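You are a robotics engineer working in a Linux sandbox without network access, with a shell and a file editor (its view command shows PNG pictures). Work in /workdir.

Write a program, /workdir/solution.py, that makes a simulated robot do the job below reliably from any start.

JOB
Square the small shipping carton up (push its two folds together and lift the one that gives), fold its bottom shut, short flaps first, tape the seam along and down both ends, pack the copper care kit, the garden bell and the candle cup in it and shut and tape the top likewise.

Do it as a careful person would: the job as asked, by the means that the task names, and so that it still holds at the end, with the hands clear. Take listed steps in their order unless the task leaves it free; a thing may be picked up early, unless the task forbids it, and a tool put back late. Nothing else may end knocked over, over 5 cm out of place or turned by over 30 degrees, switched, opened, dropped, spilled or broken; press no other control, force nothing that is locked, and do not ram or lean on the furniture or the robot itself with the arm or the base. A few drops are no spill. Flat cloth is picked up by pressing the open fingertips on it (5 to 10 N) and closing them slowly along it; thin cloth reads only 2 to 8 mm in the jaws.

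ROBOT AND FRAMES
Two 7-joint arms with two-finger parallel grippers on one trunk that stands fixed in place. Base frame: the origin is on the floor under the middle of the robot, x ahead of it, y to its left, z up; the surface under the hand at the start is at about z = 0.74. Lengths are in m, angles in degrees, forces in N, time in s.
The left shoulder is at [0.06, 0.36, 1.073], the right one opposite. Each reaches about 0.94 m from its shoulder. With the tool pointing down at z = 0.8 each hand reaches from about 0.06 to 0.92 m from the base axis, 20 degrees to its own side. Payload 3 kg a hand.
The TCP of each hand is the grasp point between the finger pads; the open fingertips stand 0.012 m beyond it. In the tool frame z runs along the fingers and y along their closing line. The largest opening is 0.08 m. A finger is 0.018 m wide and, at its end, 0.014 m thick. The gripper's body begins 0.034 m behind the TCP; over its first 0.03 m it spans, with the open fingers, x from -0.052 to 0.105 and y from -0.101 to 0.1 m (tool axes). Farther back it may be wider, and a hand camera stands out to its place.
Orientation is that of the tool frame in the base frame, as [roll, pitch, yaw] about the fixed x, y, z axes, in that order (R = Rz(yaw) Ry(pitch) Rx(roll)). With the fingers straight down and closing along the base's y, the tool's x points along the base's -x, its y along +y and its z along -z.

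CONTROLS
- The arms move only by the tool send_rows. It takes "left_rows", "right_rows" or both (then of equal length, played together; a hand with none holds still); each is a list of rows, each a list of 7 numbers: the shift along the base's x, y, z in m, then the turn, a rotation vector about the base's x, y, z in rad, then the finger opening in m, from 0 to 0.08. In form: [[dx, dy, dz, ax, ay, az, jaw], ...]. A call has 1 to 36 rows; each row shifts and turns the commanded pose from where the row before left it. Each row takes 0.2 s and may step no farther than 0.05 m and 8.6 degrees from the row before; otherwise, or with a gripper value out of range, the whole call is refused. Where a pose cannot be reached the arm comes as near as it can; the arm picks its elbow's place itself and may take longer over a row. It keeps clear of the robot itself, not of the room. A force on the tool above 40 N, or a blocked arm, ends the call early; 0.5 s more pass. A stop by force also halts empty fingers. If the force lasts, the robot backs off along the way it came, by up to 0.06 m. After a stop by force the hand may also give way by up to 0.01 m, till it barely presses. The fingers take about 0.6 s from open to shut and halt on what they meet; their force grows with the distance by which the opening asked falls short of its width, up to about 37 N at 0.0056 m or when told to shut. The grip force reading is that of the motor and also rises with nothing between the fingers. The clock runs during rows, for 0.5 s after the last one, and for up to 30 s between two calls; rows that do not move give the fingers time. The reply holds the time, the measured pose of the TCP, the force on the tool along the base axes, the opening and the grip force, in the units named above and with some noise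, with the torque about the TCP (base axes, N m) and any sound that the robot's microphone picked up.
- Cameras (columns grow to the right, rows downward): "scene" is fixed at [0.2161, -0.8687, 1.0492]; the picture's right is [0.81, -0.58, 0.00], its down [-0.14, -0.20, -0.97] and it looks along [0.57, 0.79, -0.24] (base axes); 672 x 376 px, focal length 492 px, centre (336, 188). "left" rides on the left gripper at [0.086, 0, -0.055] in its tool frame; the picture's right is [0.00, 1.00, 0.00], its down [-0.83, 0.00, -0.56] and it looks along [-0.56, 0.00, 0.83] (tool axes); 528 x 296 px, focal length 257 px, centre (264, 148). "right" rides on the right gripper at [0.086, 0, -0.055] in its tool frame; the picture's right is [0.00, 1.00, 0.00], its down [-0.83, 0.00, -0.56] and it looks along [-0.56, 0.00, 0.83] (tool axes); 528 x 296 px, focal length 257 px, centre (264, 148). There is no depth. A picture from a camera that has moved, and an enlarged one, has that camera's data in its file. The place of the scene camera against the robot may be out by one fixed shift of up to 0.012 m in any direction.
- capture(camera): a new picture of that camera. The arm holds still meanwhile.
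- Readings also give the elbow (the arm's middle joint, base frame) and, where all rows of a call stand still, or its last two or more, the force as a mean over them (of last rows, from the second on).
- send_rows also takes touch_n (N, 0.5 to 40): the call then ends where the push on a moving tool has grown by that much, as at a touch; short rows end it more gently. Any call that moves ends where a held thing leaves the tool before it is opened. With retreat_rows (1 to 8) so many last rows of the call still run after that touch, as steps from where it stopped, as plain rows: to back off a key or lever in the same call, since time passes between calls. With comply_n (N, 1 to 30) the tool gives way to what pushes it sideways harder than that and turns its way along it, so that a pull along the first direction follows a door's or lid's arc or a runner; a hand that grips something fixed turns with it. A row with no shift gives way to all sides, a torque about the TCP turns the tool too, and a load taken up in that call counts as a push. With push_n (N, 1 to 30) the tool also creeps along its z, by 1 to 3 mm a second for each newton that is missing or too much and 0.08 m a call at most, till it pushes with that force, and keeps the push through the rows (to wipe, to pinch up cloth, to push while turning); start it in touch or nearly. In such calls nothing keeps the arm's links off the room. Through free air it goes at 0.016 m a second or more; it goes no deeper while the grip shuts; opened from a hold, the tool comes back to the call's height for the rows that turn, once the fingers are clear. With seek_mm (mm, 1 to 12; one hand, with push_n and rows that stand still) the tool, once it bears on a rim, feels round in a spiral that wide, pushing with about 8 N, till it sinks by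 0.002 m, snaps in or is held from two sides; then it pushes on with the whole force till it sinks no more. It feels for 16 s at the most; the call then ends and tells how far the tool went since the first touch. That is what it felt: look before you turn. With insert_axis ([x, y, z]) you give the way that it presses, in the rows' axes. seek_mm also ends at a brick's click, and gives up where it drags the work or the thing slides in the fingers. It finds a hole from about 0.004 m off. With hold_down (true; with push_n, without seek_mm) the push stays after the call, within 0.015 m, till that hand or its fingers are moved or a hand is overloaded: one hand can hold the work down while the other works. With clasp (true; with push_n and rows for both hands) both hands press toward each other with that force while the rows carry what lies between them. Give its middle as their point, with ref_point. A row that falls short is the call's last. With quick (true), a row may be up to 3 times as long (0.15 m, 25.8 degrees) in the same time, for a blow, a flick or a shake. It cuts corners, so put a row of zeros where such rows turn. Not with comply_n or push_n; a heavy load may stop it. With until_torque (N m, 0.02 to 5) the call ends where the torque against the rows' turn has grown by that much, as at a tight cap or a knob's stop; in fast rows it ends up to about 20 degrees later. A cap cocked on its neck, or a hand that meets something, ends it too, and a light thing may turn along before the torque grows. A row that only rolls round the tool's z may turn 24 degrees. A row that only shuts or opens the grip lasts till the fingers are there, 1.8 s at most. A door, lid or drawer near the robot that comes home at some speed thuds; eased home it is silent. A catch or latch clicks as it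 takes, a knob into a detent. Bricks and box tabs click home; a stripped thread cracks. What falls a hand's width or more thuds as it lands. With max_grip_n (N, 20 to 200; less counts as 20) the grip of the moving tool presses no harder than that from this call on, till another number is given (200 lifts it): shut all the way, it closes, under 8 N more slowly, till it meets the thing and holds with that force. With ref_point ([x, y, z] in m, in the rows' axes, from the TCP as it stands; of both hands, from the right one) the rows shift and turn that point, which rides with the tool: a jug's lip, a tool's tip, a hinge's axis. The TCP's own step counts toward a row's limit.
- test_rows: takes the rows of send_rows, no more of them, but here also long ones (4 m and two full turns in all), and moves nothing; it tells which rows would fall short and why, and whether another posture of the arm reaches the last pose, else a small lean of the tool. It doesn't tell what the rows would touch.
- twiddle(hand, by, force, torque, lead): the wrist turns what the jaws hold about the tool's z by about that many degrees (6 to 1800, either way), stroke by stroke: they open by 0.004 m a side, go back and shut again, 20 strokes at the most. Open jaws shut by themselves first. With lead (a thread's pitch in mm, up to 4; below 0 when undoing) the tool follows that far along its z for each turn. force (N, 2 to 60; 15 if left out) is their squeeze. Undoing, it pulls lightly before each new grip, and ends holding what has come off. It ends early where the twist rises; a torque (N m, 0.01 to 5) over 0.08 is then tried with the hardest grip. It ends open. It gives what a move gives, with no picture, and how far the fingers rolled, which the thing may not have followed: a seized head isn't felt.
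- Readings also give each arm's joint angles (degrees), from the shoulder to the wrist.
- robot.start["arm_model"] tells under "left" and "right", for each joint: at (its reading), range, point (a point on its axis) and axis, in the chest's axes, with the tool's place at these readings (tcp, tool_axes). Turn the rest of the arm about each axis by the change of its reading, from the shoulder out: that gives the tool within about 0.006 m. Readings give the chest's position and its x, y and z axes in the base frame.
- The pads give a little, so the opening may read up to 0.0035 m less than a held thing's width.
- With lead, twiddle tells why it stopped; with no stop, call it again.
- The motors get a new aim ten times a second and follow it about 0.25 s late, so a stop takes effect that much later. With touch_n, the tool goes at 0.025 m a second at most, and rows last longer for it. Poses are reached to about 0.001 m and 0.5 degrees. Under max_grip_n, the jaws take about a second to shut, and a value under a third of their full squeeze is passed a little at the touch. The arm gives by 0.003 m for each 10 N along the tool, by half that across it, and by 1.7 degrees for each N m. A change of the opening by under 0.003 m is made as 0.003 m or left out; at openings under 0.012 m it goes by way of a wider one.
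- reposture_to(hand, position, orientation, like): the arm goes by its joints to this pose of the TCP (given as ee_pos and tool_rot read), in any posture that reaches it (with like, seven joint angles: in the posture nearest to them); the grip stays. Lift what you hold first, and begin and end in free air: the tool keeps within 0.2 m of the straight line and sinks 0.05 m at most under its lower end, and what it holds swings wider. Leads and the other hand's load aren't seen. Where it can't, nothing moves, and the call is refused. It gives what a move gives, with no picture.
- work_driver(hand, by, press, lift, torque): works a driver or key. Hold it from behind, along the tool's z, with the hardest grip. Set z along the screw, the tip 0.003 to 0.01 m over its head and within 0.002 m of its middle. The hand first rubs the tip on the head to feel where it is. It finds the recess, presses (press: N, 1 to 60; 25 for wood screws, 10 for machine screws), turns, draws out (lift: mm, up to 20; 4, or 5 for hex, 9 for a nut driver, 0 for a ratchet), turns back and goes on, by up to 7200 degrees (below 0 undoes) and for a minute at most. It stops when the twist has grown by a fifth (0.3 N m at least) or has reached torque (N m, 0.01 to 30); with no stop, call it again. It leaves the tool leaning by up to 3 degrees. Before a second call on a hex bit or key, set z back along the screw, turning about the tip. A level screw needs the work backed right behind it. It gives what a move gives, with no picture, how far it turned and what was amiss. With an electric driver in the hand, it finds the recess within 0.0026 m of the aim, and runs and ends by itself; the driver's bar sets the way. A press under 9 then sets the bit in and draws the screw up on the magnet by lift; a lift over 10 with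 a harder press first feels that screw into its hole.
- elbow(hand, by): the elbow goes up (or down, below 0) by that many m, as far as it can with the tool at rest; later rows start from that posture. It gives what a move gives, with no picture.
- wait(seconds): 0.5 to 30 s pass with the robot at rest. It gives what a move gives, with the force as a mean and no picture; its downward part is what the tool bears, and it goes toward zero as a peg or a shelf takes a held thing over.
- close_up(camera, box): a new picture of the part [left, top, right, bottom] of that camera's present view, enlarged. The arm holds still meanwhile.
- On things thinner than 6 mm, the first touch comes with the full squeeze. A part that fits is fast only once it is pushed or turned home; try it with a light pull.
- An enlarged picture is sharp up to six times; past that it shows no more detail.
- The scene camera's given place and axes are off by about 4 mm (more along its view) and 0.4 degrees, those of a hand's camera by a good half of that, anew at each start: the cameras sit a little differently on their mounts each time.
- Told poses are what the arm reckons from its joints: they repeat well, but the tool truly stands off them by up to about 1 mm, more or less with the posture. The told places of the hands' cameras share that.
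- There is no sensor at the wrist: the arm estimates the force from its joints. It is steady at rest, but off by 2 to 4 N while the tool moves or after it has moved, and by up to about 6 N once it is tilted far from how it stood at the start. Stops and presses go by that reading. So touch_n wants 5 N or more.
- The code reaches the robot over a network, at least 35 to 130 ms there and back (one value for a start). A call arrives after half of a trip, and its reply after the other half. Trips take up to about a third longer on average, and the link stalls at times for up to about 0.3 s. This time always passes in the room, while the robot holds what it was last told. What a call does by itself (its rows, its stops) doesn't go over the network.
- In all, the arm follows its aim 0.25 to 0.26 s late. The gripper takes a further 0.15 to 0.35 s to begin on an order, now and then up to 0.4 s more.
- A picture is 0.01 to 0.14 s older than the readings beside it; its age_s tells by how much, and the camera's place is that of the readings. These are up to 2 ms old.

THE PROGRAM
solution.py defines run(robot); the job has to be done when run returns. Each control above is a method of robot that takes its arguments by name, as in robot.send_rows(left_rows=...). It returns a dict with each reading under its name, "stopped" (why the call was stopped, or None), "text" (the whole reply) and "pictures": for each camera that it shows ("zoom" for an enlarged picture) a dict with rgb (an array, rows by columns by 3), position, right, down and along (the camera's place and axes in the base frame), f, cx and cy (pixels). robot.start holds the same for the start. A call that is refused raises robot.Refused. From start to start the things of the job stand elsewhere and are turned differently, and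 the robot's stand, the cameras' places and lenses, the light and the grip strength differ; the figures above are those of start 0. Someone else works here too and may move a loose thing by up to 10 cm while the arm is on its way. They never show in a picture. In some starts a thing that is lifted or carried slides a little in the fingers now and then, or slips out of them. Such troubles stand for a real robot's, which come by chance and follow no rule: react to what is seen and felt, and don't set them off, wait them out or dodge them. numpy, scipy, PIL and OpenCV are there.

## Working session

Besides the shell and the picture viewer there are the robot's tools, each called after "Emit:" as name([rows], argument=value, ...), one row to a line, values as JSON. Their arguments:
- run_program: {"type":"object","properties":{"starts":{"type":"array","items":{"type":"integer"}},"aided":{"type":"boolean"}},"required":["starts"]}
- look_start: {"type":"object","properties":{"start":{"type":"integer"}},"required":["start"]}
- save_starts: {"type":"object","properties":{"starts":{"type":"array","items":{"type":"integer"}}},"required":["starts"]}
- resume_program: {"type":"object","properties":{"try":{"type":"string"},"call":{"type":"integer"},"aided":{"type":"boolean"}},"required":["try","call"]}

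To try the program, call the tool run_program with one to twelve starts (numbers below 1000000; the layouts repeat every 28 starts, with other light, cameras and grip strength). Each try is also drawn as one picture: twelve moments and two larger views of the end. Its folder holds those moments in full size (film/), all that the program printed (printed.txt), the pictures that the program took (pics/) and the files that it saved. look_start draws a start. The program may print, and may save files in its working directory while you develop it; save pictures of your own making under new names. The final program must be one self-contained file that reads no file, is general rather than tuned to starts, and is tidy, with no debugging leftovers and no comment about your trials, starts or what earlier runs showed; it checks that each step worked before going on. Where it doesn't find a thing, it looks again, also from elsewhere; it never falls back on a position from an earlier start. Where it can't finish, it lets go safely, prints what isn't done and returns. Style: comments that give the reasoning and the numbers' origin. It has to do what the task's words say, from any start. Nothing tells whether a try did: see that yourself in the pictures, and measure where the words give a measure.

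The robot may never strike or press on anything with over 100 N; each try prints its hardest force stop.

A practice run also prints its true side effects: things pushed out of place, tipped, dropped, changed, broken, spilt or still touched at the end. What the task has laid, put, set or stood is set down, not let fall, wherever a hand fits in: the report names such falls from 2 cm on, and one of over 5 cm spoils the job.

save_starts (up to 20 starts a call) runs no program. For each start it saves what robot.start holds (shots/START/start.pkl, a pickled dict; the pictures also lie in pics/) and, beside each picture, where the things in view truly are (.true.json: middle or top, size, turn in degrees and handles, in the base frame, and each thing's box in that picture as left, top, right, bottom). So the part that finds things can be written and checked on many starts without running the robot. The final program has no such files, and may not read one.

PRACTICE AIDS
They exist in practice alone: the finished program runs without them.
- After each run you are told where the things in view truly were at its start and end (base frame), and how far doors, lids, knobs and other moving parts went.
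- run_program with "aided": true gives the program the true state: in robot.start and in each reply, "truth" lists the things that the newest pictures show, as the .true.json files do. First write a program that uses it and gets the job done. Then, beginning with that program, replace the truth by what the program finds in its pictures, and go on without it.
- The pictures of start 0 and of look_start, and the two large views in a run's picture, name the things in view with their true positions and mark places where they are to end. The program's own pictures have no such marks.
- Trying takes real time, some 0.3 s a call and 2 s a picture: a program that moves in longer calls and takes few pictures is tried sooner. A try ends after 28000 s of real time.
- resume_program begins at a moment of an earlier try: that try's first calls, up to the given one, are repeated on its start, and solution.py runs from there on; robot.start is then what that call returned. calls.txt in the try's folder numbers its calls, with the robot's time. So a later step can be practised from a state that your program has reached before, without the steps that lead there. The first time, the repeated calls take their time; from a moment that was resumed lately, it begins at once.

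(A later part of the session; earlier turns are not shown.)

Emit:
run_program(starts=[140,141,144,149,152,153,154,155,156,157,158,159], aided=true)

```text
start 140: the program ran to its end; ended at 786 s after 451 calls; force stops 0; side effects: none; picture: runs/111_start140/film.png
truly, at the start (base frame, m): small shipping carton middle [0.715, -0.266, 0.742], turned -80.0 degrees; copper care kit middle [0.596, -0.058, 0.756], turned -92.0 degrees; small shipping carton inside top [0.667, -0.275, 0.818], turned -80.0 degrees; garden bell middle [0.69, 0.044, 0.765], turned 49.0 degrees; candle cup middle [0.774, -0.06, 0.759], turned 167.0 degrees; small shipping carton back bottom flap middle [0.65, -0.431, 0.751], turned to 0.0 degrees (shut 90.0, open 0.0); small shipping carton right bottom flap middle [0.66, -0.464, 0.744], turned to -0.0 degrees (shut 90.0, open 0.0); small shipping carton front bottom flap middle [0.623, -0.283, 0.742], turned to 0.0 degrees (shut 90.0, open 0.0); small shipping carton left bottom flap middle [0.621, -0.248, 0.748], turned to 0.0 degrees (shut 90.0, open 0.0); small shipping carton back wall middle [0.742, -0.414, 0.751], turned to 178.0 degrees (shut 90.0, open 0.0); small shipping carton right wall middle [0.748, -0.449, 0.744], turned to 2.0 degrees (shut 90.0, open 0.0); small shipping carton left wall middle [0.709, -0.232, 0.748], turned to 2.0 degrees (shut 90.0, open 0.0); small shipping carton back top flap middle [0.834, -0.397, 0.751], turned to 0.0 degrees (shut 90.0, open 0.0); small shipping carton right top flap middle [0.837, -0.432, 0.744], turned to -0.0 degrees (shut 90.0, open 0.0); small shipping carton front top flap middle [0.808, -0.25, 0.742], turned to 0.0 degrees (shut 90.0, open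 0.0); small shipping carton left top flap middle [0.798, -0.216, 0.748], turned to 0.0 degrees (shut 90.0, open 0.0)
truly, at the end (base frame, m): small shipping carton middle [0.678, -0.023, 0.797], turned 0.0 degrees; small shipping carton front top flap middle [0.678, -0.061, 0.853], turned to 90.4 degrees (shut 90.0, open 0.0); small shipping carton left top flap middle [0.608, -0.099, 0.846], turned to 94.7 degrees (shut 90.0, open 0.0); small shipping carton back top flap middle [0.685, -0.138, 0.853], turned to 90.2 degrees (shut 90.0, open 0.0); small shipping carton left wall middle [0.57, -0.101, 0.797], turned to 87.4 degrees (shut 90.0, open 0.0); small shipping carton back wall middle [0.685, -0.177, 0.797], turned to 92.6 degrees (shut 90.0, open 0.0)
truly, parts that move: small shipping carton back bottom flap turns from 90 (shut) to 0 (open) degrees: 0 at the start, -4.8 to 90.5 on the way, 90 at the end; small shipping carton right bottom flap turns from 90 (shut) to 0 (open) degrees: -0 at the start, -0 to 162.4 on the way, 92.5 at the end; small shipping carton front bottom flap turns from 90 (shut) to 0 (open) degrees: 0 at the start, 0 to 90.4 on the way, 90 at the end; small shipping carton left bottom flap turns from 90 (shut) to 0 (open) degrees: 0 at the start, 0 to 156.3 on the way, 89.7 at the end; small shipping carton back wall turns from 90 (shut) to 0 (open) degrees: 178 at the start, 49.7 to 178 on the way, 92.6 at the end; small shipping carton right wall turns from 90 (shut) to 0 (open) degrees: 2 at the start, 2 to 130.3 on the way, 87.4 at the end; small shipping carton left wall turns from 90 (shut) to 0 (open) degrees: 2 at the start, 2 to 130.3 on the way, 87.4 at the end; small shipping carton back top flap turns from 90 (shut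) to 0 (open) degrees: 0 at the start, -120.3 to 90.4 on the way, 90.2 at the end
Trying to move the goods aside: stopped in row 5 (left hand): the held thing left the tool; the commanded pose is now the measured one
Trying to move the goods aside: the kit is not between the fingers
ok 16 calls 451

start 141: the program ran to its end; ended at 757 s after 429 calls; force stops 1, the hardest at 40 N; side effects: none; picture: runs/111_start141/film.png
truly, at the start (base frame, m): small shipping carton middle [0.722, -0.187, 0.742], turned -94.0 degrees; copper care kit middle [0.641, 0.145, 0.756], turned -134.0 degrees; small shipping carton inside top [0.673, -0.184, 0.818], turned -94.0 degrees; garden bell middle [0.636, 0.006, 0.765], turned -126.0 degrees; candle cup middle [0.807, 0.145, 0.759], turned -129.0 degrees; small shipping carton back bottom flap middle [0.618, -0.33, 0.751], turned to 0.0 degrees (shut 90.0, open 0.0); small shipping carton front bottom flap middle [0.628, -0.181, 0.742], turned to 0.0 degrees (shut 90.0, open 0.0); small shipping carton left bottom flap middle [0.635, -0.146, 0.748], turned to 0.0 degrees (shut 90.0, open 0.0); small shipping carton right bottom flap middle [0.62, -0.365, 0.744], turned to -0.0 degrees (shut 90.0, open 0.0); small shipping carton back wall middle [0.712, -0.336, 0.751], turned to 178.0 degrees (shut 90.0, open 0.0); small shipping carton left wall middle [0.724, -0.152, 0.748], turned to 2.0 degrees (shut 90.0, open 0.0); small shipping carton back top flap middle [0.805, -0.343, 0.751], turned to 0.0 degrees (shut 90.0, open 0.0); small shipping carton front top flap middle [0.816, -0.193, 0.742], turned to 0.0 degrees (shut 90.0, open 0.0); small shipping carton left top flap middle [0.814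, -0.158, 0.748], turned to 0.0 degrees (shut 90.0, open 0.0); red tape gun middle [0.729, -0.538, 0.769], turned -13.0 degrees
truly, at the end (base frame, m): small shipping carton middle [0.678, -0.022, 0.797], turned 0.0 degrees; small shipping carton front top flap middle [0.678, -0.061, 0.853], turned to 90.4 degrees (shut 90.0, open 0.0); small shipping carton left top flap middle [0.608, -0.098, 0.846], turned to 94.0 degrees (shut 90.0, open 0.0); small shipping carton back top flap middle [0.685, -0.138, 0.853], turned to 90.2 degrees (shut 90.0, open 0.0); small shipping carton left wall middle [0.57, -0.1, 0.797], turned to 87.5 degrees (shut 90.0, open 0.0); small shipping carton back wall middle [0.686, -0.176, 0.797], turned to 92.5 degrees (shut 90.0, open 0.0)
truly, parts that move: small shipping carton back bottom flap turns from 90 (shut) to 0 (open) degrees: 0 at the start, -4.8 to 90.4 on the way, 90 at the end; small shipping carton front bottom flap turns from 90 (shut) to 0 (open) degrees: 0 at the start, 0 to 90.5 on the way, 90 at the end; small shipping carton left bottom flap turns from 90 (shut) to 0 (open) degrees: 0 at the start, 0 to 161.7 on the way, 92.5 at the end; small shipping carton right bottom flap turns from 90 (shut) to 0 (open) degrees: -0 at the start, -0 to 158.2 on the way, 90.5 at the end; small shipping carton back wall turns from 90 (shut) to 0 (open) degrees: 178 at the start, 49.5 to 178 on the way, 92.5 at the end; small shipping carton left wall turns from 90 (shut) to 0 (open) degrees: 2 at the start, 2 to 130.5 on the way, 87.5 at the end; small shipping carton back top flap turns from 90 (shut) to 0 (open) degrees: 0 at the start, -120.3 to 90.5 on the way, 90.2 at the end; small shipping carton front top flap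 turns from 90 (shut) to 0 (open) degrees: 0 at the start, -120 to 90.4 on the way, 90.4 at the end
Trying to square the carton up: stopped in row 4 (left hand): the force on the tool passed its limit at 40 N (the readings are from after the stop); the commanded pose is now the measured one
ok 16 calls 429

start 144: the program ran to its end; ended at 726 s after 410 calls; force stops 0; side effects: none; picture: runs/111_start144/film.png
truly, at the start (base frame, m): small shipping carton middle [0.74, -0.125, 0.742], turned -90.0 degrees; copper care kit middle [0.681, 0.082, 0.756], turned -103.0 degrees; small shipping carton inside top [0.69, -0.125, 0.818], turned -90.0 degrees; garden bell middle [0.877, 0.151, 0.765], turned -125.0 degrees; candle cup middle [0.784, 0.282, 0.759], turned -101.0 degrees; small shipping carton back bottom flap middle [0.646, -0.275, 0.751], turned to 0.0 degrees (shut 90.0, open 0.0); small shipping carton right bottom flap middle [0.65, -0.31, 0.744], turned to -0.0 degrees (shut 90.0, open 0.0); small shipping carton back wall middle [0.74, -0.275, 0.751], turned to 178.0 degrees (shut 90.0, open 0.0); small shipping carton front bottom flap middle [0.646, -0.125, 0.742], turned to 0.0 degrees (shut 90.0, open 0.0); small shipping carton left bottom flap middle [0.65, -0.09, 0.748], turned to 0.0 degrees (shut 90.0, open 0.0); small shipping carton left wall middle [0.74, -0.09, 0.748], turned to 2.0 degrees (shut 90.0, open 0.0); small shipping carton back top flap middle [0.834, -0.275, 0.751], turned to 0.0 degrees (shut 90.0, open 0.0); small shipping carton front top flap middle [0.834, -0.125, 0.742], turned to 0.0 degrees (shut 90.0, open 0.0); small shipping carton left top flap middle [0.83, -0.09, 0.748],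 turned to 0.0 degrees (shut 90.0, open 0.0); red tape gun middle [0.774, -0.556, 0.769], turned 10.0 degrees
truly, at the end (base frame, m): small shipping carton middle [0.675, -0.022, 0.797], turned 0.0 degrees; small shipping carton front top flap middle [0.675, -0.06, 0.853], turned to 90.4 degrees (shut 90.0, open 0.0); small shipping carton left top flap middle [0.605, -0.097, 0.847], turned to 93.4 degrees (shut 90.0, open 0.0); small shipping carton back top flap middle [0.682, -0.137, 0.853], turned to 90.2 degrees (shut 90.0, open 0.0); small shipping carton left wall middle [0.567, -0.099, 0.797], turned to 87.5 degrees (shut 90.0, open 0.0); small shipping carton back wall middle [0.683, -0.175, 0.797], turned to 92.5 degrees (shut 90.0, open 0.0)
truly, parts that move: small shipping carton back bottom flap turns from 90 (shut) to 0 (open) degrees: 0 at the start, -4.4 to 90.5 on the way, 90 at the end; small shipping carton right bottom flap turns from 90 (shut) to 0 (open) degrees: -0 at the start, -0 to 162 on the way, 92.2 at the end; small shipping carton back wall turns from 90 (shut) to 0 (open) degrees: 178 at the start, 50 to 178 on the way, 92.5 at the end; small shipping carton front bottom flap turns from 90 (shut) to 0 (open) degrees: 0 at the start, 0 to 90.4 on the way, 90 at the end; small shipping carton left bottom flap turns from 90 (shut) to 0 (open) degrees: 0 at the start, 0 to 156.5 on the way, 89.8 at the end; small shipping carton left wall turns from 90 (shut) to 0 (open) degrees: 2 at the start, 2 to 130 on the way, 87.5 at the end; small shipping carton back top flap turns from 90 (shut) to 0 (open) degrees: 0 at the start, -119.2 to 90.5 on the way, 90.2 at the end; small shipping carton front top flap turns from 90 (shut) to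 0 (open) degrees: 0 at the start, -118.5 to 90.4 on the way, 90.4 at the end
Trying to move the goods aside: the kit does not lie as it was seen
ok 16 calls 410

start 149: the program ran to its end; ended at 769 s after 438 calls; force stops 0; side effects: none; picture: runs/111_start149/film.png
truly, at the start (base frame, m): small shipping carton middle [0.748, -0.157, 0.742], turned -107.0 degrees; copper care kit middle [0.671, 0.113, 0.756], turned 24.0 degrees; small shipping carton inside top [0.701, -0.142, 0.818], turned -107.0 degrees; garden bell middle [0.774, 0.007, 0.765], turned 107.0 degrees; candle cup middle [0.554, 0.14, 0.759], turned -154.0 degrees; small shipping carton back bottom flap middle [0.614, -0.272, 0.751], turned to 0.0 degrees (shut 90.0, open 0.0); small shipping carton right bottom flap middle [0.607, -0.307, 0.744], turned to -0.0 degrees (shut 90.0, open 0.0); small shipping carton back wall middle [0.703, -0.3, 0.751], turned to 178.0 degrees (shut 90.0, open 0.0); small shipping carton front bottom flap middle [0.658, -0.129, 0.742], turned to 0.0 degrees (shut 90.0, open 0.0); small shipping carton left bottom flap middle [0.673, -0.097, 0.748], turned to 0.0 degrees (shut 90.0, open 0.0); small shipping carton left wall middle [0.758, -0.123, 0.748], turned to 2.0 degrees (shut 90.0, open 0.0); small shipping carton back top flap middle [0.793, -0.328, 0.751], turned to 0.0 degrees (shut 90.0, open 0.0)
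truly, at the end (base frame, m): small shipping carton middle [0.677, -0.022, 0.797], turned 1.0 degrees; small shipping carton front top flap middle [0.677, -0.06, 0.853], turned to 90.4 degrees (shut 90.0, open 0.0); small shipping carton left top flap middle [0.607, -0.098, 0.846], turned to 94.1 degrees (shut 90.0, open 0.0); small shipping carton back top flap middle [0.685, -0.137, 0.853], turned to 90.2 degrees (shut 90.0, open 0.0); small shipping carton left wall middle [0.569, -0.1, 0.797], turned to 87.5 degrees (shut 90.0, open 0.0); small shipping carton back wall middle [0.685, -0.176, 0.797], turned to 92.5 degrees (shut 90.0, open 0.0)
truly, parts that move: small shipping carton back bottom flap turns from 90 (shut) to 0 (open) degrees: 0 at the start, -4.8 to 90.4 on the way, 90 at the end; small shipping carton right bottom flap turns from 90 (shut) to 0 (open) degrees: -0 at the start, -0 to 159.5 on the way, 91 at the end; small shipping carton back wall turns from 90 (shut) to 0 (open) degrees: 178 at the start, 49.8 to 178 on the way, 92.5 at the end; small shipping carton front bottom flap turns from 90 (shut) to 0 (open) degrees: 0 at the start, 0 to 90.4 on the way, 90 at the end; small shipping carton left bottom flap turns from 90 (shut) to 0 (open) degrees: 0 at the start, 0 to 159.3 on the way, 91.5 at the end; small shipping carton left wall turns from 90 (shut) to 0 (open) degrees: 2 at the start, 2 to 130.2 on the way, 87.5 at the end; small shipping carton back top flap turns from 90 (shut) to 0 (open) degrees: 0 at the start, -119.5 to 90.4 on the way, 90.2 at the end; small shipping carton left top flap turns from 90 (shut) to 0 (open) degrees: 0 at the start, 0 to 158.5 on the way, 94.1 at the end
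Trying to tape the bottom: stopped in row 4 (right hand): the held thing left the tool; the commanded pose is now the measured one
ok 16 calls 438

start 152: the program ran to its end; ended at 912 s after 556 calls; force stops 0; side effects: none; picture: runs/111_start152/film.png
truly, at the start (base frame, m): small shipping carton middle [0.7, -0.209, 0.742], turned -81.0 degrees; copper care kit middle [0.676, 0.158, 0.756], turned 168.0 degrees; small shipping carton inside top [0.651, -0.217, 0.818], turned -81.0 degrees; garden bell middle [0.752, 0.0, 0.765], turned -21.0 degrees; candle cup middle [0.823, 0.151, 0.759], turned -133.0 degrees; small shipping carton front bottom flap middle [0.607, -0.224, 0.742], turned to 0.0 degrees (shut 90.0, open 0.0); small shipping carton back bottom flap middle [0.63, -0.372, 0.751], turned to 0.0 degrees (shut 90.0, open 0.0); small shipping carton left bottom flap middle [0.605, -0.188, 0.748], turned to 0.0 degrees (shut 90.0, open 0.0); small shipping carton right bottom flap middle [0.64, -0.406, 0.744], turned to -0.0 degrees (shut 90.0, open 0.0); small shipping carton back wall middle [0.723, -0.357, 0.751], turned to 178.0 degrees (shut 90.0, open 0.0); small shipping carton left wall middle [0.694, -0.174, 0.748], turned to 2.0 degrees (shut 90.0, open 0.0); small shipping carton left top flap middle [0.783, -0.16, 0.748], turned to 0.0 degrees (shut 90.0, open 0.0); small shipping carton front top flap middle [0.792, -0.194, 0.742], turned to 0.0 degrees (shut 90.0, open 0.0); small shipping carton back top flap middle [0.816, -0.342, 0.751], turned to 0.0 degrees (shut 90.0, open 0.0)
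truly, at the end (base frame, m): small shipping carton middle [0.654, -0.021, 0.797], turned 0.0 degrees; candle cup middle [0.657, -0.078, 0.794], turned -112.0 degrees; small shipping carton front top flap middle [0.654, -0.047, 0.881], turned to 42.7 degrees (shut 90.0, open 0.0); small shipping carton back top flap middle [0.661, -0.149, 0.881], turned to 42.2 degrees (shut 90.0, open 0.0); small shipping carton left top flap middle [0.584, -0.097, 0.847], turned to 93.0 degrees (shut 90.0, open 0.0); small shipping carton back wall middle [0.661, -0.175, 0.797], turned to 92.5 degrees (shut 90.0, open 0.0); small shipping carton left wall middle [0.546, -0.099, 0.797], turned to 87.5 degrees (shut 90.0, open 0.0); small shipping carton right top flap middle [0.731, -0.099, 0.847], turned to 93.9 degrees (shut 90.0, open 0.0)
truly, parts that move: small shipping carton front bottom flap turns from 90 (shut) to 0 (open) degrees: 0 at the start, 0 to 90.4 on the way, 90 at the end; small shipping carton back bottom flap turns from 90 (shut) to 0 (open) degrees: 0 at the start, -4.5 to 90.4 on the way, 90 at the end; small shipping carton left bottom flap turns from 90 (shut) to 0 (open) degrees: 0 at the start, 0 to 158.6 on the way, 90 at the end; small shipping carton right bottom flap turns from 90 (shut) to 0 (open) degrees: -0 at the start, -0 to 159.7 on the way, 90.4 at the end; small shipping carton back wall turns from 90 (shut) to 0 (open) degrees: 178 at the start, 49.7 to 178 on the way, 92.5 at the end; small shipping carton left wall turns from 90 (shut) to 0 (open) degrees: 2 at the start, 2 to 130.3 on the way, 87.5 at the end; small shipping carton left top flap turns from 90 (shut) to 0 (open) degrees: 0 at the start, 0 to 157.8 on the way, 93 at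 the end; small shipping carton front top flap turns from 90 (shut) to 0 (open) degrees: 0 at the start, -118.7 to 90.4 on the way, 42.7 at the end
Trying to pack the cup: stopped in row 4 (left hand): the held thing left the tool; the commanded pose is now the measured one
Trying to tape the top: stopped in row 9 (right hand): the held thing left the tool; the commanded pose is now the measured one
Trying to tape the top: the gun does not lie where it can be taken
Trying to tape the top: the gun does not lie where it can be taken
Trying to tape the top: the gun does not lie where it can be taken
Trying to tape the top: the gun does not lie where it can be taken
Trying to tape the top: the gun does not lie where it can be taken
Trying to tape the top: the gun does not lie where it can be taken
Trying to tape the top: the gun does not lie where it can be taken
FAILED 15 tape the top call 556 RuntimeError('gave up')

start 153: the program ran to its end; ended at 719 s after 400 calls; force stops 0; side effects: none; picture: runs/111_start153/film.png
truly, at the start (base frame, m): small shipping carton middle [0.686, -0.186, 0.742], turned -65.0 degrees; copper care kit middle [0.888, 0.166, 0.756], turned 173.0 degrees; small shipping carton inside top [0.64, -0.206, 0.818], turned -65.0 degrees; garden bell middle [0.72, 0.054, 0.765], turned 139.0 degrees; candle cup middle [0.665, 0.185, 0.759], turned -45.0 degrees; small shipping carton front bottom flap middle [0.6, -0.225, 0.742], turned to 0.0 degrees (shut 90.0, open 0.0); small shipping carton left bottom flap middle [0.589, -0.191, 0.748], turned to 0.0 degrees (shut 90.0, open 0.0); small shipping carton back bottom flap middle [0.663, -0.361, 0.751], turned to 0.0 degrees (shut 90.0, open 0.0); small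 shipping carton left wall middle [0.671, -0.154, 0.748], turned to 2.0 degrees (shut 90.0, open 0.0); small shipping carton back wall middle [0.748, -0.322, 0.751], turned to 178.0 degrees (shut 90.0, open 0.0); small shipping carton left top flap middle [0.753, -0.116, 0.748], turned to 0.0 degrees (shut 90.0, open 0.0); small shipping carton front top flap middle [0.771, -0.146, 0.742], turned to 0.0 degrees (shut 90.0, open 0.0); small shipping carton back top flap middle [0.833, -0.283, 0.751], turned to 0.0 degrees (shut 90.0, open 0.0)
truly, at the end (base frame, m): small shipping carton middle [0.677, -0.023, 0.797], turned 1.0 degrees; small shipping carton front top flap middle [0.678, -0.061, 0.853], turned to 90.4 degrees (shut 90.0, open 0.0); small shipping carton left top flap middle [0.607, -0.099, 0.847], turned to 93.7 degrees (shut 90.0, open 0.0); small shipping carton back top flap middle [0.685, -0.138, 0.853], turned to 90.2 degrees (shut 90.0, open 0.0); small shipping carton left wall middle [0.569, -0.101, 0.797], turned to 87.4 degrees (shut 90.0, open 0.0); small shipping carton back wall middle [0.685, -0.177, 0.797], turned to 92.6 degrees (shut 90.0, open 0.0)
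truly, parts that move: small shipping carton front bottom flap turns from 90 (shut) to 0 (open) degrees: 0 at the start, 0 to 90.4 on the way, 90 at the end; small shipping carton left bottom flap turns from 90 (shut) to 0 (open) degrees: 0 at the start, 0 to 158.6 on the way, 90.9 at the end; small shipping carton back bottom flap turns from 90 (shut) to 0 (open) degrees: 0 at the start, -5 to 90.4 on the way, 90 at the end; small shipping carton left wall turns from 90 (shut) to 0 (open) degrees: 2 at the start, 2 to 130.4 on the way, 87.4 at the end; small shipping carton back wall turns from 90 (shut) to 0 (open) degrees: 178 at the start, 49.6 to 178 on the way, 92.6 at the end; small shipping carton left top flap turns from 90 (shut) to 0 (open) degrees: 0 at the start, 0 to 157.7 on the way, 93.7 at the end; small shipping carton front top flap turns from 90 (shut) to 0 (open) degrees: 0 at the start, -119.7 to 90.4 on the way, 90.4 at the end; small shipping carton back top flap turns from 90 (shut) to 0 (open) degrees: 0 at the start, -119.5 to 90.4 on the way, 90.2 at the end
ok 16 calls 400

start 154: the program ran to its end; ended at 776 s after 447 calls; force stops 0; side effects: none; picture: runs/111_start154/film.png
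truly, at the start (base frame, m): small shipping carton middle [0.703, -0.173, 0.742], turned -103.0 degrees; copper care kit middle [0.675, 0.093, 0.756], turned 22.0 degrees; small shipping carton inside top [0.655, -0.162, 0.818], turned -103.0 degrees; garden bell middle [0.783, 0.025, 0.765], turned -163.0 degrees; candle cup middle [0.571, 0.002, 0.759], turned -108.0 degrees; small shipping carton back bottom flap middle [0.579, -0.299, 0.751], turned to 0.0 degrees (shut 90.0, open 0.0); small shipping carton right bottom flap middle [0.575, -0.334, 0.744], turned to -0.0 degrees (shut 90.0, open 0.0); small shipping carton back wall middle [0.671, -0.319, 0.751], turned to 178.0 degrees (shut 90.0, open 0.0); small shipping carton front bottom flap middle [0.612, -0.152, 0.742], turned to 0.0 degrees (shut 90.0, open 0.0); small shipping carton left bottom flap middle [0.623, -0.119, 0.748], turned to 0.0 degrees (shut 90.0, open 0.0); small shipping carton back top flap middle [0.762, -0.339, 0.751], turned to 0.0 degrees (shut 90.0, open 0.0); small shipping carton left wall middle [0.711, -0.139, 0.748], turned to 2.0 degrees (shut 90.0, open 0.0); red tape gun middle [0.699, -0.645, 0.769], turned 17.0 degrees; small shipping carton front top flap middle [0.795, -0.193, 0.742], turned to 0.0 degrees (shut 90.0, open 0.0); small shipping carton left top flap middle [0.799, -0.158, 0.748], turned to 0.0 degrees (shut 90.0, open 0.0)
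truly, at the end (base frame, m): small shipping carton middle [0.679, -0.023, 0.797], turned 1.0 degrees; small shipping carton front top flap middle [0.679, -0.061, 0.853], turned to 90.4 degrees (shut 90.0, open 0.0); small shipping carton left top flap middle [0.609, -0.099, 0.847], turned to 93.9 degrees (shut 90.0, open 0.0); small shipping carton back top flap middle [0.686, -0.138, 0.853], turned to 90.2 degrees (shut 90.0, open 0.0); small shipping carton left wall middle [0.571, -0.101, 0.797], turned to 87.4 degrees (shut 90.0, open 0.0); small shipping carton back wall middle [0.687, -0.176, 0.797], turned to 92.6 degrees (shut 90.0, open 0.0)
truly, parts that move: small shipping carton back bottom flap turns from 90 (shut) to 0 (open) degrees: 0 at the start, -5 to 90.5 on the way, 90 at the end; small shipping carton right bottom flap turns from 90 (shut) to 0 (open) degrees: -0 at the start, -0 to 162.1 on the way, 92.4 at the end; small shipping carton back wall turns from 90 (shut) to 0 (open) degrees: 178 at the start, 49.5 to 178 on the way, 92.6 at the end; small shipping carton front bottom flap turns from 90 (shut) to 0 (open) degrees: 0 at the start, 0 to 90.4 on the way, 90 at the end; small shipping carton left bottom flap turns from 90 (shut) to 0 (open) degrees: 0 at the start, 0 to 158 on the way, 90.5 at the end; small shipping carton back top flap turns from 90 (shut) to 0 (open) degrees: 0 at the start, -120.8 to 90.4 on the way, 90.2 at the end; small shipping carton left wall turns from 90 (shut) to 0 (open) degrees: 2 at the start, 2 to 130.5 on the way, 87.4 at the end; small shipping carton front top flap turns from 90 (shut) to 0 (open) degrees: 0 at the start, -120.3 to 90.4 on the way, 90.4 at the end
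Trying to tape the bottom: the gun does not sit in the fingers as it should
ok 16 calls 447

start 155: the program ran to its end; ended at 774 s after 453 calls; force stops 0; side effects: none; picture: runs/111_start155/film.png
truly, at the start (base frame, m): small shipping carton middle [0.716, -0.172, 0.742], turned -113.0 degrees; copper care kit middle [0.702, 0.065, 0.756], turned -130.0 degrees; small shipping carton inside top [0.671, -0.153, 0.818], turned -113.0 degrees; garden bell middle [0.879, -0.043, 0.765], turned 36.0 degrees; candle cup middle [0.664, 0.196, 0.759], turned -12.0 degrees; small shipping carton back bottom flap middle [0.571, -0.273, 0.751], turned to 0.0 degrees (shut 90.0, open 0.0); small shipping carton right bottom flap middle [0.561, -0.307, 0.744], turned to -0.0 degrees (shut 90.0, open 0.0); small shipping carton back wall middle [0.658, -0.31, 0.751], turned to 178.0 degrees (shut 90.0, open 0.0); small shipping carton right wall middle [0.644, -0.343, 0.744], turned to 2.0 degrees (shut 90.0, open 0.0); small shipping carton front bottom flap middle [0.63, -0.135, 0.742], turned to 0.0 degrees (shut 90.0, open 0.0); small shipping carton left bottom flap middle [0.647, -0.105, 0.748], turned to 0.0 degrees (shut 90.0, open 0.0); small shipping carton right top flap middle [0.727, -0.378, 0.744], turned to -0.0 degrees (shut 90.0, open 0.0); small shipping carton back top flap middle [0.744, -0.347, 0.751], turned to 0.0 degrees (shut 90.0, open 0.0); small shipping carton left wall middle [0.73, -0.14, 0.748], turned to 2.0 degrees (shut 90.0, open 0.0); small shipping carton front top flap middle [0.803, -0.209, 0.742], turned to 0.0 degrees (shut 90.0, open 0.0); small shipping carton left top flap middle [0.813, -0.175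, 0.748], turned to 0.0 degrees (shut 90.0, open 0.0)
truly, at the end (base frame, m): small shipping carton middle [0.677, -0.022, 0.797], turned 1.0 degrees; small shipping carton front top flap middle [0.677, -0.06, 0.853], turned to 90.4 degrees (shut 90.0, open 0.0); small shipping carton left top flap middle [0.607, -0.098, 0.846], turned to 94.7 degrees (shut 90.0, open 0.0); small shipping carton back top flap middle [0.684, -0.137, 0.853], turned to 90.2 degrees (shut 90.0, open 0.0); small shipping carton left wall middle [0.569, -0.1, 0.797], turned to 87.4 degrees (shut 90.0, open 0.0); small shipping carton back wall middle [0.685, -0.176, 0.797], turned to 92.6 degrees (shut 90.0, open 0.0)
truly, parts that move: small shipping carton back bottom flap turns from 90 (shut) to 0 (open) degrees: 0 at the start, -5.1 to 90.5 on the way, 90 at the end; small shipping carton right bottom flap turns from 90 (shut) to 0 (open) degrees: -0 at the start, -0 to 160.9 on the way, 91.7 at the end; small shipping carton back wall turns from 90 (shut) to 0 (open) degrees: 178 at the start, 49.8 to 178 on the way, 92.6 at the end; small shipping carton right wall turns from 90 (shut) to 0 (open) degrees: 2 at the start, 2 to 130.2 on the way, 87.4 at the end; small shipping carton front bottom flap turns from 90 (shut) to 0 (open) degrees: 0 at the start, 0 to 90.4 on the way, 90 at the end; small shipping carton left bottom flap turns from 90 (shut) to 0 (open) degrees: 0 at the start, 0 to 156.5 on the way, 89.7 at the end; small shipping carton right top flap turns from 90 (shut) to 0 (open) degrees: -0 at the start, -0 to 158.8 on the way, 94.1 at the end; small shipping carton back top flap turns from 90 (shut) to 0 (open) degrees: 0 at the start, -120.4 to 90.4 on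 the way, 90.2 at the end
Trying to move the goods aside: the kit does not lie as it was seen
Trying to move the goods aside: the bell is not between the fingers
ok 16 calls 453

start 156: the program ran to its end; ended at 763 s after 419 calls; force stops 0; side effects: none; picture: runs/111_start156/film.png
truly, at the start (base frame, m): small shipping carton middle [0.732, -0.263, 0.742], turned -106.0 degrees; copper care kit middle [0.605, 0.09, 0.756], turned -166.0 degrees; small shipping carton inside top [0.684, -0.249, 0.818], turned -106.0 degrees; garden bell middle [0.652, -0.053, 0.765], turned 115.0 degrees; candle cup middle [0.73, 0.2, 0.759], turned -156.0 degrees; small shipping carton back bottom flap middle [0.6, -0.381, 0.751], turned to 0.0 degrees (shut 90.0, open 0.0); small shipping carton right bottom flap middle [0.594, -0.415, 0.744], turned to -0.0 degrees (shut 90.0, open 0.0); small shipping carton front bottom flap middle [0.641, -0.237, 0.742], turned to 0.0 degrees (shut 90.0, open 0.0); small shipping carton left bottom flap middle [0.655, -0.204, 0.748], turned to 0.0 degrees (shut 90.0, open 0.0); small shipping carton back wall middle [0.69, -0.407, 0.751], turned to 178.0 degrees (shut 90.0, open 0.0); small shipping carton left wall middle [0.741, -0.229, 0.748], turned to 2.0 degrees (shut 90.0, open 0.0); small shipping carton back top flap middle [0.78, -0.433, 0.751], turned to 0.0 degrees (shut 90.0, open 0.0)
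truly, at the end (base frame, m): small shipping carton middle [0.676, -0.022, 0.797], turned 1.0 degrees; small shipping carton front top flap middle [0.677, -0.06, 0.853], turned to 90.4 degrees (shut 90.0, open 0.0); small shipping carton left top flap middle [0.607, -0.099, 0.846], turned to 94.8 degrees (shut 90.0, open 0.0); small shipping carton back top flap middle [0.685, -0.137, 0.853], turned to 90.2 degrees (shut 90.0, open 0.0); small shipping carton left wall middle [0.569, -0.101, 0.797], turned to 87.5 degrees (shut 90.0, open 0.0); small shipping carton back wall middle [0.686, -0.176, 0.797], turned to 92.5 degrees (shut 90.0, open 0.0)
truly, parts that move: small shipping carton back bottom flap turns from 90 (shut) to 0 (open) degrees: 0 at the start, -4.3 to 90.4 on the way, 90 at the end; small shipping carton right bottom flap turns from 90 (shut) to 0 (open) degrees: -0 at the start, -0 to 158.9 on the way, 90.9 at the end; small shipping carton front bottom flap turns from 90 (shut) to 0 (open) degrees: 0 at the start, 0 to 90.4 on the way, 90 at the end; small shipping carton left bottom flap turns from 90 (shut) to 0 (open) degrees: 0 at the start, 0 to 158.7 on the way, 90.9 at the end; small shipping carton back wall turns from 90 (shut) to 0 (open) degrees: 178 at the start, 49.4 to 178 on the way, 92.5 at the end; small shipping carton left wall turns from 90 (shut) to 0 (open) degrees: 2 at the start, 2 to 130.6 on the way, 87.5 at the end; small shipping carton back top flap turns from 90 (shut) to 0 (open) degrees: 0 at the start, -120 to 90.4 on the way, 90.2 at the end; small shipping carton left top flap turns from 90 (shut) to 0 (open) degrees: 0 at the start, 0 to 159.6 on the way, 94.8 at the end
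ok 16 calls 419

start 157: the program ran to its end; ended at 885 s after 454 calls; force stops 8, the hardest at 52 N; side effects: copper care kit was let fall 3 cm into its place; picture: runs/111_start157/film.png
truly, at the start (base frame, m): small shipping carton middle [0.648, -0.185, 0.742], turned -97.0 degrees; copper care kit middle [0.732, 0.086, 0.756], turned 4.0 degrees; small shipping carton inside top [0.599, -0.179, 0.818], turned -97.0 degrees; garden bell middle [0.688, -0.007, 0.765], turned 62.0 degrees; candle cup middle [0.722, 0.187, 0.759], turned -130.0 degrees; small shipping carton back bottom flap middle [0.537, -0.323, 0.751], turned to 0.0 degrees (shut 90.0, open 0.0); small shipping carton back wall middle [0.63, -0.334, 0.751], turned to 178.0 degrees (shut 90.0, open 0.0); small shipping carton front bottom flap middle [0.555, -0.174, 0.742], turned to 0.0 degrees (shut 90.0, open 0.0); small shipping carton left bottom flap middle [0.563, -0.139, 0.748], turned to 0.0 degrees (shut 90.0, open 0.0); small shipping carton left wall middle [0.652, -0.15, 0.748], turned to 2.0 degrees (shut 90.0, open 0.0); small shipping carton back top flap middle [0.723, -0.345, 0.751], turned to 0.0 degrees (shut 90.0, open 0.0); small shipping carton front top flap middle [0.741, -0.197, 0.742], turned to 0.0 degrees (shut 90.0, open 0.0); small shipping carton left top flap middle [0.742, -0.161, 0.748], turned to 0.0 degrees (shut 90.0, open 0.0)
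truly, at the end (base frame, m): small shipping carton middle [0.675, -0.024, 0.798], turned 0.0 degrees; copper care kit middle [0.681, -0.127, 0.789], turned -89.0 degrees; garden bell middle [0.6, 0.202, 0.765], turned 58.0 degrees; candle cup middle [0.691, 0.255, 0.759], turned -130.0 degrees; small shipping carton left top flap middle [0.567, -0.102, 0.887], turned to -0.0 degrees (shut 90.0, open 0.0); small shipping carton front top flap middle [0.675, 0.009, 0.872], turned to -60.4 degrees (shut 90.0, open 0.0); small shipping carton back top flap middle [0.683, -0.209, 0.875], turned to -54.8 degrees (shut 90.0, open 0.0); small shipping carton right top flap middle [0.791, -0.1, 0.887], turned to 0.0 degrees (shut 90.0, open 0.0); small shipping carton left wall middle [0.567, -0.101, 0.798], turned to 87.4 degrees (shut 90.0, open 0.0); small shipping carton back wall middle [0.682, -0.177, 0.797], turned to 92.6 degrees (shut 90.0, open 0.0)
truly, parts that move: small shipping carton back bottom flap turns from 90 (shut) to 0 (open) degrees: 0 at the start, -5.2 to 90.4 on the way, 89.9 at the end; small shipping carton back wall turns from 90 (shut) to 0 (open) degrees: 178 at the start, 50.1 to 178 on the way, 92.6 at the end; small shipping carton front bottom flap turns from 90 (shut) to 0 (open) degrees: 0 at the start, 0 to 90.4 on the way, 90.3 at the end; small shipping carton left bottom flap turns from 90 (shut) to 0 (open) degrees: 0 at the start, 0 to 159.1 on the way, 91.3 at the end; small shipping carton left wall turns from 90 (shut) to 0 (open) degrees: 2 at the start, 2 to 129.9 on the way, 87.4 at the end; small shipping carton back top flap turns from 90 (shut) to 0 (open) degrees: 0 at the start, -119.6 to 1.5 on the way, -54.8 at the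 end; small shipping carton front top flap turns from 90 (shut) to 0 (open) degrees: 0 at the start, -121 to 1.6 on the way, -60.4 at the end; small shipping carton left top flap turns from 90 (shut) to 0 (open) degrees: 0 at the start, 0 to 0 on the way, -0 at the end
Trying to pack the bell: stopped in row 13 (left hand): the force on the tool passed its limit at 52 N (the readings are from after the stop); the commanded pose is now the measured one
Trying to pack the bell: stopped in row 13 (left hand): the force on the tool passed its limit at 49 N (the readings are from after the stop); the commanded pose is now the measured one
Trying to pack the bell: stopped in row 13 (left hand): the force on the tool passed its limit at 46 N (the readings are from after the stop); the commanded pose is now the measured one
Trying to pack the bell: stopped in row 13 (left hand): the force on the tool passed its limit at 50 N (the readings are from after the stop); the commanded pose is now the measured one
Trying to pack the bell: stopped in row 13 (left hand): the force on the tool passed its limit at 50 N (the readings are from after the stop); the commanded pose is now the measured one
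Trying to pack the bell: stopped in row 13 (left hand): the force on the tool passed its limit at 49 N (the readings are from after the stop); the commanded pose is now the measured one
Trying to pack the bell: stopped in row 13 (left hand): the force on the tool passed its limit at 50 N (the readings are from after the stop); the commanded pose is now the measured one
Trying to pack the bell: stopped in row 13 (left hand): the force on the tool passed its limit at 51 N (the readings are from after the stop); the commanded pose is now the measured one
FAILED 10 pack the bell call 454 RuntimeError('gave up')

start 158: the program ran to its end; ended at 853 s after 492 calls; force stops 0; side effects: none; picture: runs/111_start158/film.png
truly, at the start (base frame, m): small shipping carton middle [0.675, -0.175, 0.742], turned -73.0 degrees; copper care kit middle [0.645, 0.029, 0.756], turned -173.0 degrees; small shipping carton inside top [0.627, -0.189, 0.818], turned -73.0 degrees; garden bell middle [0.766, 0.152, 0.765], turned 9.0 degrees; candle cup middle [0.81, 0.057, 0.759], turned 147.0 degrees; small shipping carton front bottom flap middle [0.585, -0.202, 0.742], turned to 0.0 degrees (shut 90.0, open 0.0); small shipping carton left bottom flap middle [0.579, -0.168, 0.748], turned to 0.0 degrees (shut 90.0, open 0.0); small shipping carton back bottom flap middle [0.629, -0.346, 0.751], turned to 0.0 degrees (shut 90.0, open 0.0); small shipping carton right bottom flap middle [0.643, -0.378, 0.744], turned to -0.0 degrees (shut 90.0, open 0.0); small shipping carton left wall middle [0.665, -0.141, 0.748], turned to 2.0 degrees (shut 90.0, open 0.0); small shipping carton back wall middle [0.718, -0.318, 0.751], turned to 178.0 degrees (shut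 90.0, open 0.0); small shipping carton right wall middle [0.729, -0.352, 0.744], turned to 2.0 degrees (shut 90.0, open 0.0); small shipping carton left top flap middle [0.751, -0.115, 0.748], turned to 0.0 degrees (shut 90.0, open 0.0)
truly, at the end (base frame, m): small shipping carton middle [0.669, -0.024, 0.797], turned 1.0 degrees; small shipping carton front top flap middle [0.67, -0.062, 0.853], turned to 90.4 degrees (shut 90.0, open 0.0); small shipping carton back top flap middle [0.677, -0.139, 0.853], turned to 90.2 degrees (shut 90.0, open 0.0); small shipping carton left top flap middle [0.6, -0.1, 0.846], turned to 94.3 degrees (shut 90.0, open 0.0); small shipping carton back wall middle [0.678, -0.177, 0.797], turned to 92.5 degrees (shut 90.0, open 0.0); small shipping carton left wall middle [0.562, -0.102, 0.797], turned to 87.5 degrees (shut 90.0, open 0.0)
truly, parts that move: small shipping carton front bottom flap turns from 90 (shut) to 0 (open) degrees: 0 at the start, 0 to 90.4 on the way, 90 at the end; small shipping carton left bottom flap turns from 90 (shut) to 0 (open) degrees: 0 at the start, 0 to 158.7 on the way, 90.8 at the end; small shipping carton back bottom flap turns from 90 (shut) to 0 (open) degrees: 0 at the start, -3.9 to 90.4 on the way, 90 at the end; small shipping carton right bottom flap turns from 90 (shut) to 0 (open) degrees: -0 at the start, -0 to 158.6 on the way, 90.7 at the end; small shipping carton left wall turns from 90 (shut) to 0 (open) degrees: 2 at the start, 2 to 130.3 on the way, 87.5 at the end; small shipping carton back wall turns from 90 (shut) to 0 (open) degrees: 178 at the start, 49.7 to 178 on the way, 92.5 at the end; small shipping carton right wall turns from 90 (shut) to 0 (open) degrees: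 2 at the start, 2 to 130.3 on the way, 87.5 at the end; small shipping carton left top flap turns from 90 (shut) to 0 (open) degrees: 0 at the start, 0 to 159.1 on the way, 94.3 at the end
Trying to move the goods aside: stopped in row 5 (left hand): the held thing left the tool; the commanded pose is now the measured one
Trying to tape the top: stopped in row 8 (right hand): the held thing left the tool; the commanded pose is now the measured one
ok 16 calls 492

start 159: the program ran to its end; ended at 761 s after 399 calls; force stops 0; side effects: none; picture: runs/111_start159/film.png
truly, at the start (base frame, m): small shipping carton middle [0.69, -0.075, 0.742], turned -90.0 degrees; copper care kit middle [0.69, 0.22, 0.756], turned -10.0 degrees; small shipping carton inside top [0.64, -0.075, 0.818], turned -90.0 degrees; garden bell middle [0.592, 0.172, 0.765], turned 28.0 degrees; candle cup middle [0.819, 0.252, 0.759], turned 115.0 degrees; small shipping carton back bottom flap middle [0.596, -0.225, 0.751], turned to 0.0 degrees (shut 90.0, open 0.0); small shipping carton right bottom flap middle [0.6, -0.26, 0.744], turned to -0.0 degrees (shut 90.0, open 0.0); small shipping carton back wall middle [0.69, -0.225, 0.751], turned to 178.0 degrees (shut 90.0, open 0.0); small shipping carton front bottom flap middle [0.596, -0.075, 0.742], turned to 0.0 degrees (shut 90.0, open 0.0); small shipping carton left bottom flap middle [0.6, -0.04, 0.748], turned to 0.0 degrees (shut 90.0, open 0.0); small shipping carton back top flap middle [0.784, -0.225, 0.751], turned to 0.0 degrees (shut 90.0, open 0.0); small shipping carton left wall middle [0.69, -0.04, 0.748], turned to 2.0 degrees (shut 90.0, open 0.0); small shipping carton front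 top flap middle [0.784, -0.075, 0.742], turned to 0.0 degrees (shut 90.0, open 0.0); red tape gun middle [0.724, -0.506, 0.769], turned 10.0 degrees; small shipping carton left top flap middle [0.78, -0.04, 0.748], turned to 0.0 degrees (shut 90.0, open 0.0)
truly, at the end (base frame, m): small shipping carton middle [0.676, -0.022, 0.797], turned 1.0 degrees; small shipping carton front top flap middle [0.676, -0.06, 0.853], turned to 90.4 degrees (shut 90.0, open 0.0); small shipping carton left top flap middle [0.606, -0.098, 0.846], turned to 94.5 degrees (shut 90.0, open 0.0); small shipping carton back top flap middle [0.684, -0.137, 0.853], turned to 90.1 degrees (shut 90.0, open 0.0); small shipping carton left wall middle [0.568, -0.101, 0.797], turned to 87.5 degrees (shut 90.0, open 0.0); small shipping carton back wall middle [0.685, -0.175, 0.797], turned to 92.5 degrees (shut 90.0, open 0.0)
truly, parts that move: small shipping carton back bottom flap turns from 90 (shut) to 0 (open) degrees: 0 at the start, -4.6 to 90.4 on the way, 90 at the end; small shipping carton right bottom flap turns from 90 (shut) to 0 (open) degrees: -0 at the start, -0 to 159.6 on the way, 91.3 at the end; small shipping carton back wall turns from 90 (shut) to 0 (open) degrees: 178 at the start, 49.7 to 178 on the way, 92.5 at the end; small shipping carton front bottom flap turns from 90 (shut) to 0 (open) degrees: 0 at the start, 0 to 90.4 on the way, 90 at the end; small shipping carton left bottom flap turns from 90 (shut) to 0 (open) degrees: 0 at the start, 0 to 158 on the way, 90.6 at the end; small shipping carton back top flap turns from 90 (shut) to 0 (open) degrees: 0 at the start, -118.3 to 90.4 on the way, 90.1 at the end; small shipping carton left wall turns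 from 90 (shut) to 0 (open) degrees: 2 at the start, 2 to 130.3 on the way, 87.5 at the end; small shipping carton front top flap turns from 90 (shut) to 0 (open) degrees: 0 at the start, -119.2 to 90.4 on the way, 90.4 at the end
ok 16 calls 399
```

```bash
cd /workdir && ls && wc -l src/*.py && cat tools/lg.sh && cat tools/build.py
```

```text
__pycache__
ex
pics
runs
shots
solution.py
src
src_071
src_082
src_086
src_092
src_093
src_111
src_truth
start0
tools
v
vis
    81 src/a_head.py
   170 src/b_arms.py
   151 src/c_things.py
   196 src/d_1_views.py
   334 src/d_2_eyes.py
   140 src/dev.py
   146 src/e_1_plan.py
   118 src/e_1b_roller.py
   828 src/e_2_job.py
  2164 total
#!/bin/bash
# log of a run: lg.sh [run-prefix] [from-regex] ; joints dropped unless Q=1
cd /workdir; d=$(ls -d runs/${1:-}* | tail -1)
if [ -n "$2" ]; then sed -n "/$2/,\$p" $d/log.txt; else cat $d/log.txt; fi | if [ -z "$Q" ]; then sed -E 's/ q\([^)]*\)//g'; else cat; fi | sed -E 's/0\.([0-9]{3})/.\1/g' | cut -c1-260
#!/usr/bin/env python3
"""build.py [truth] [stop=N] [from=RUN:STEP] [final]"""
import sys,glob,pickle,base64,os
os.chdir('/workdir'); a=sys.argv[1:]; DEV={}
for x in a:
    if x.startswith('stop='): DEV['stop']=int(x[5:])
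    elif x.startswith('from='):
        r,i=x[5:].split(':'); d=glob.glob(f'runs/{r}*')[0]; st=pickle.load(open(d+'/dev.pkl','rb'))['states'][int(i)]
        DEV['state']=base64.b64encode(pickle.dumps(st)).decode(); print('resume',os.path.basename(d),'call',st['n'])
    elif x.startswith('exp='): EXP=open(x[4:]).read(); DEV['exp']=True
    elif '=' in x: DEV[x.split('=')[0]]=eval(x.split('=',1)[1])
    else: DEV[x]=True
s=''.join(open(f).read() for f in sorted(glob.glob('src/[a-y]_*.py')))
if DEV.get('final'): s=''.join(l for l in s.splitlines(True) if not l.rstrip().endswith('# DEV'))
else: s+=f'\nDEV={DEV!r}\n'+open('src/dev.py').read()
if DEV.get('exp'): s+=EXP
compile(s,'solution.py','exec'); open('solution.py','w').write(s)
```

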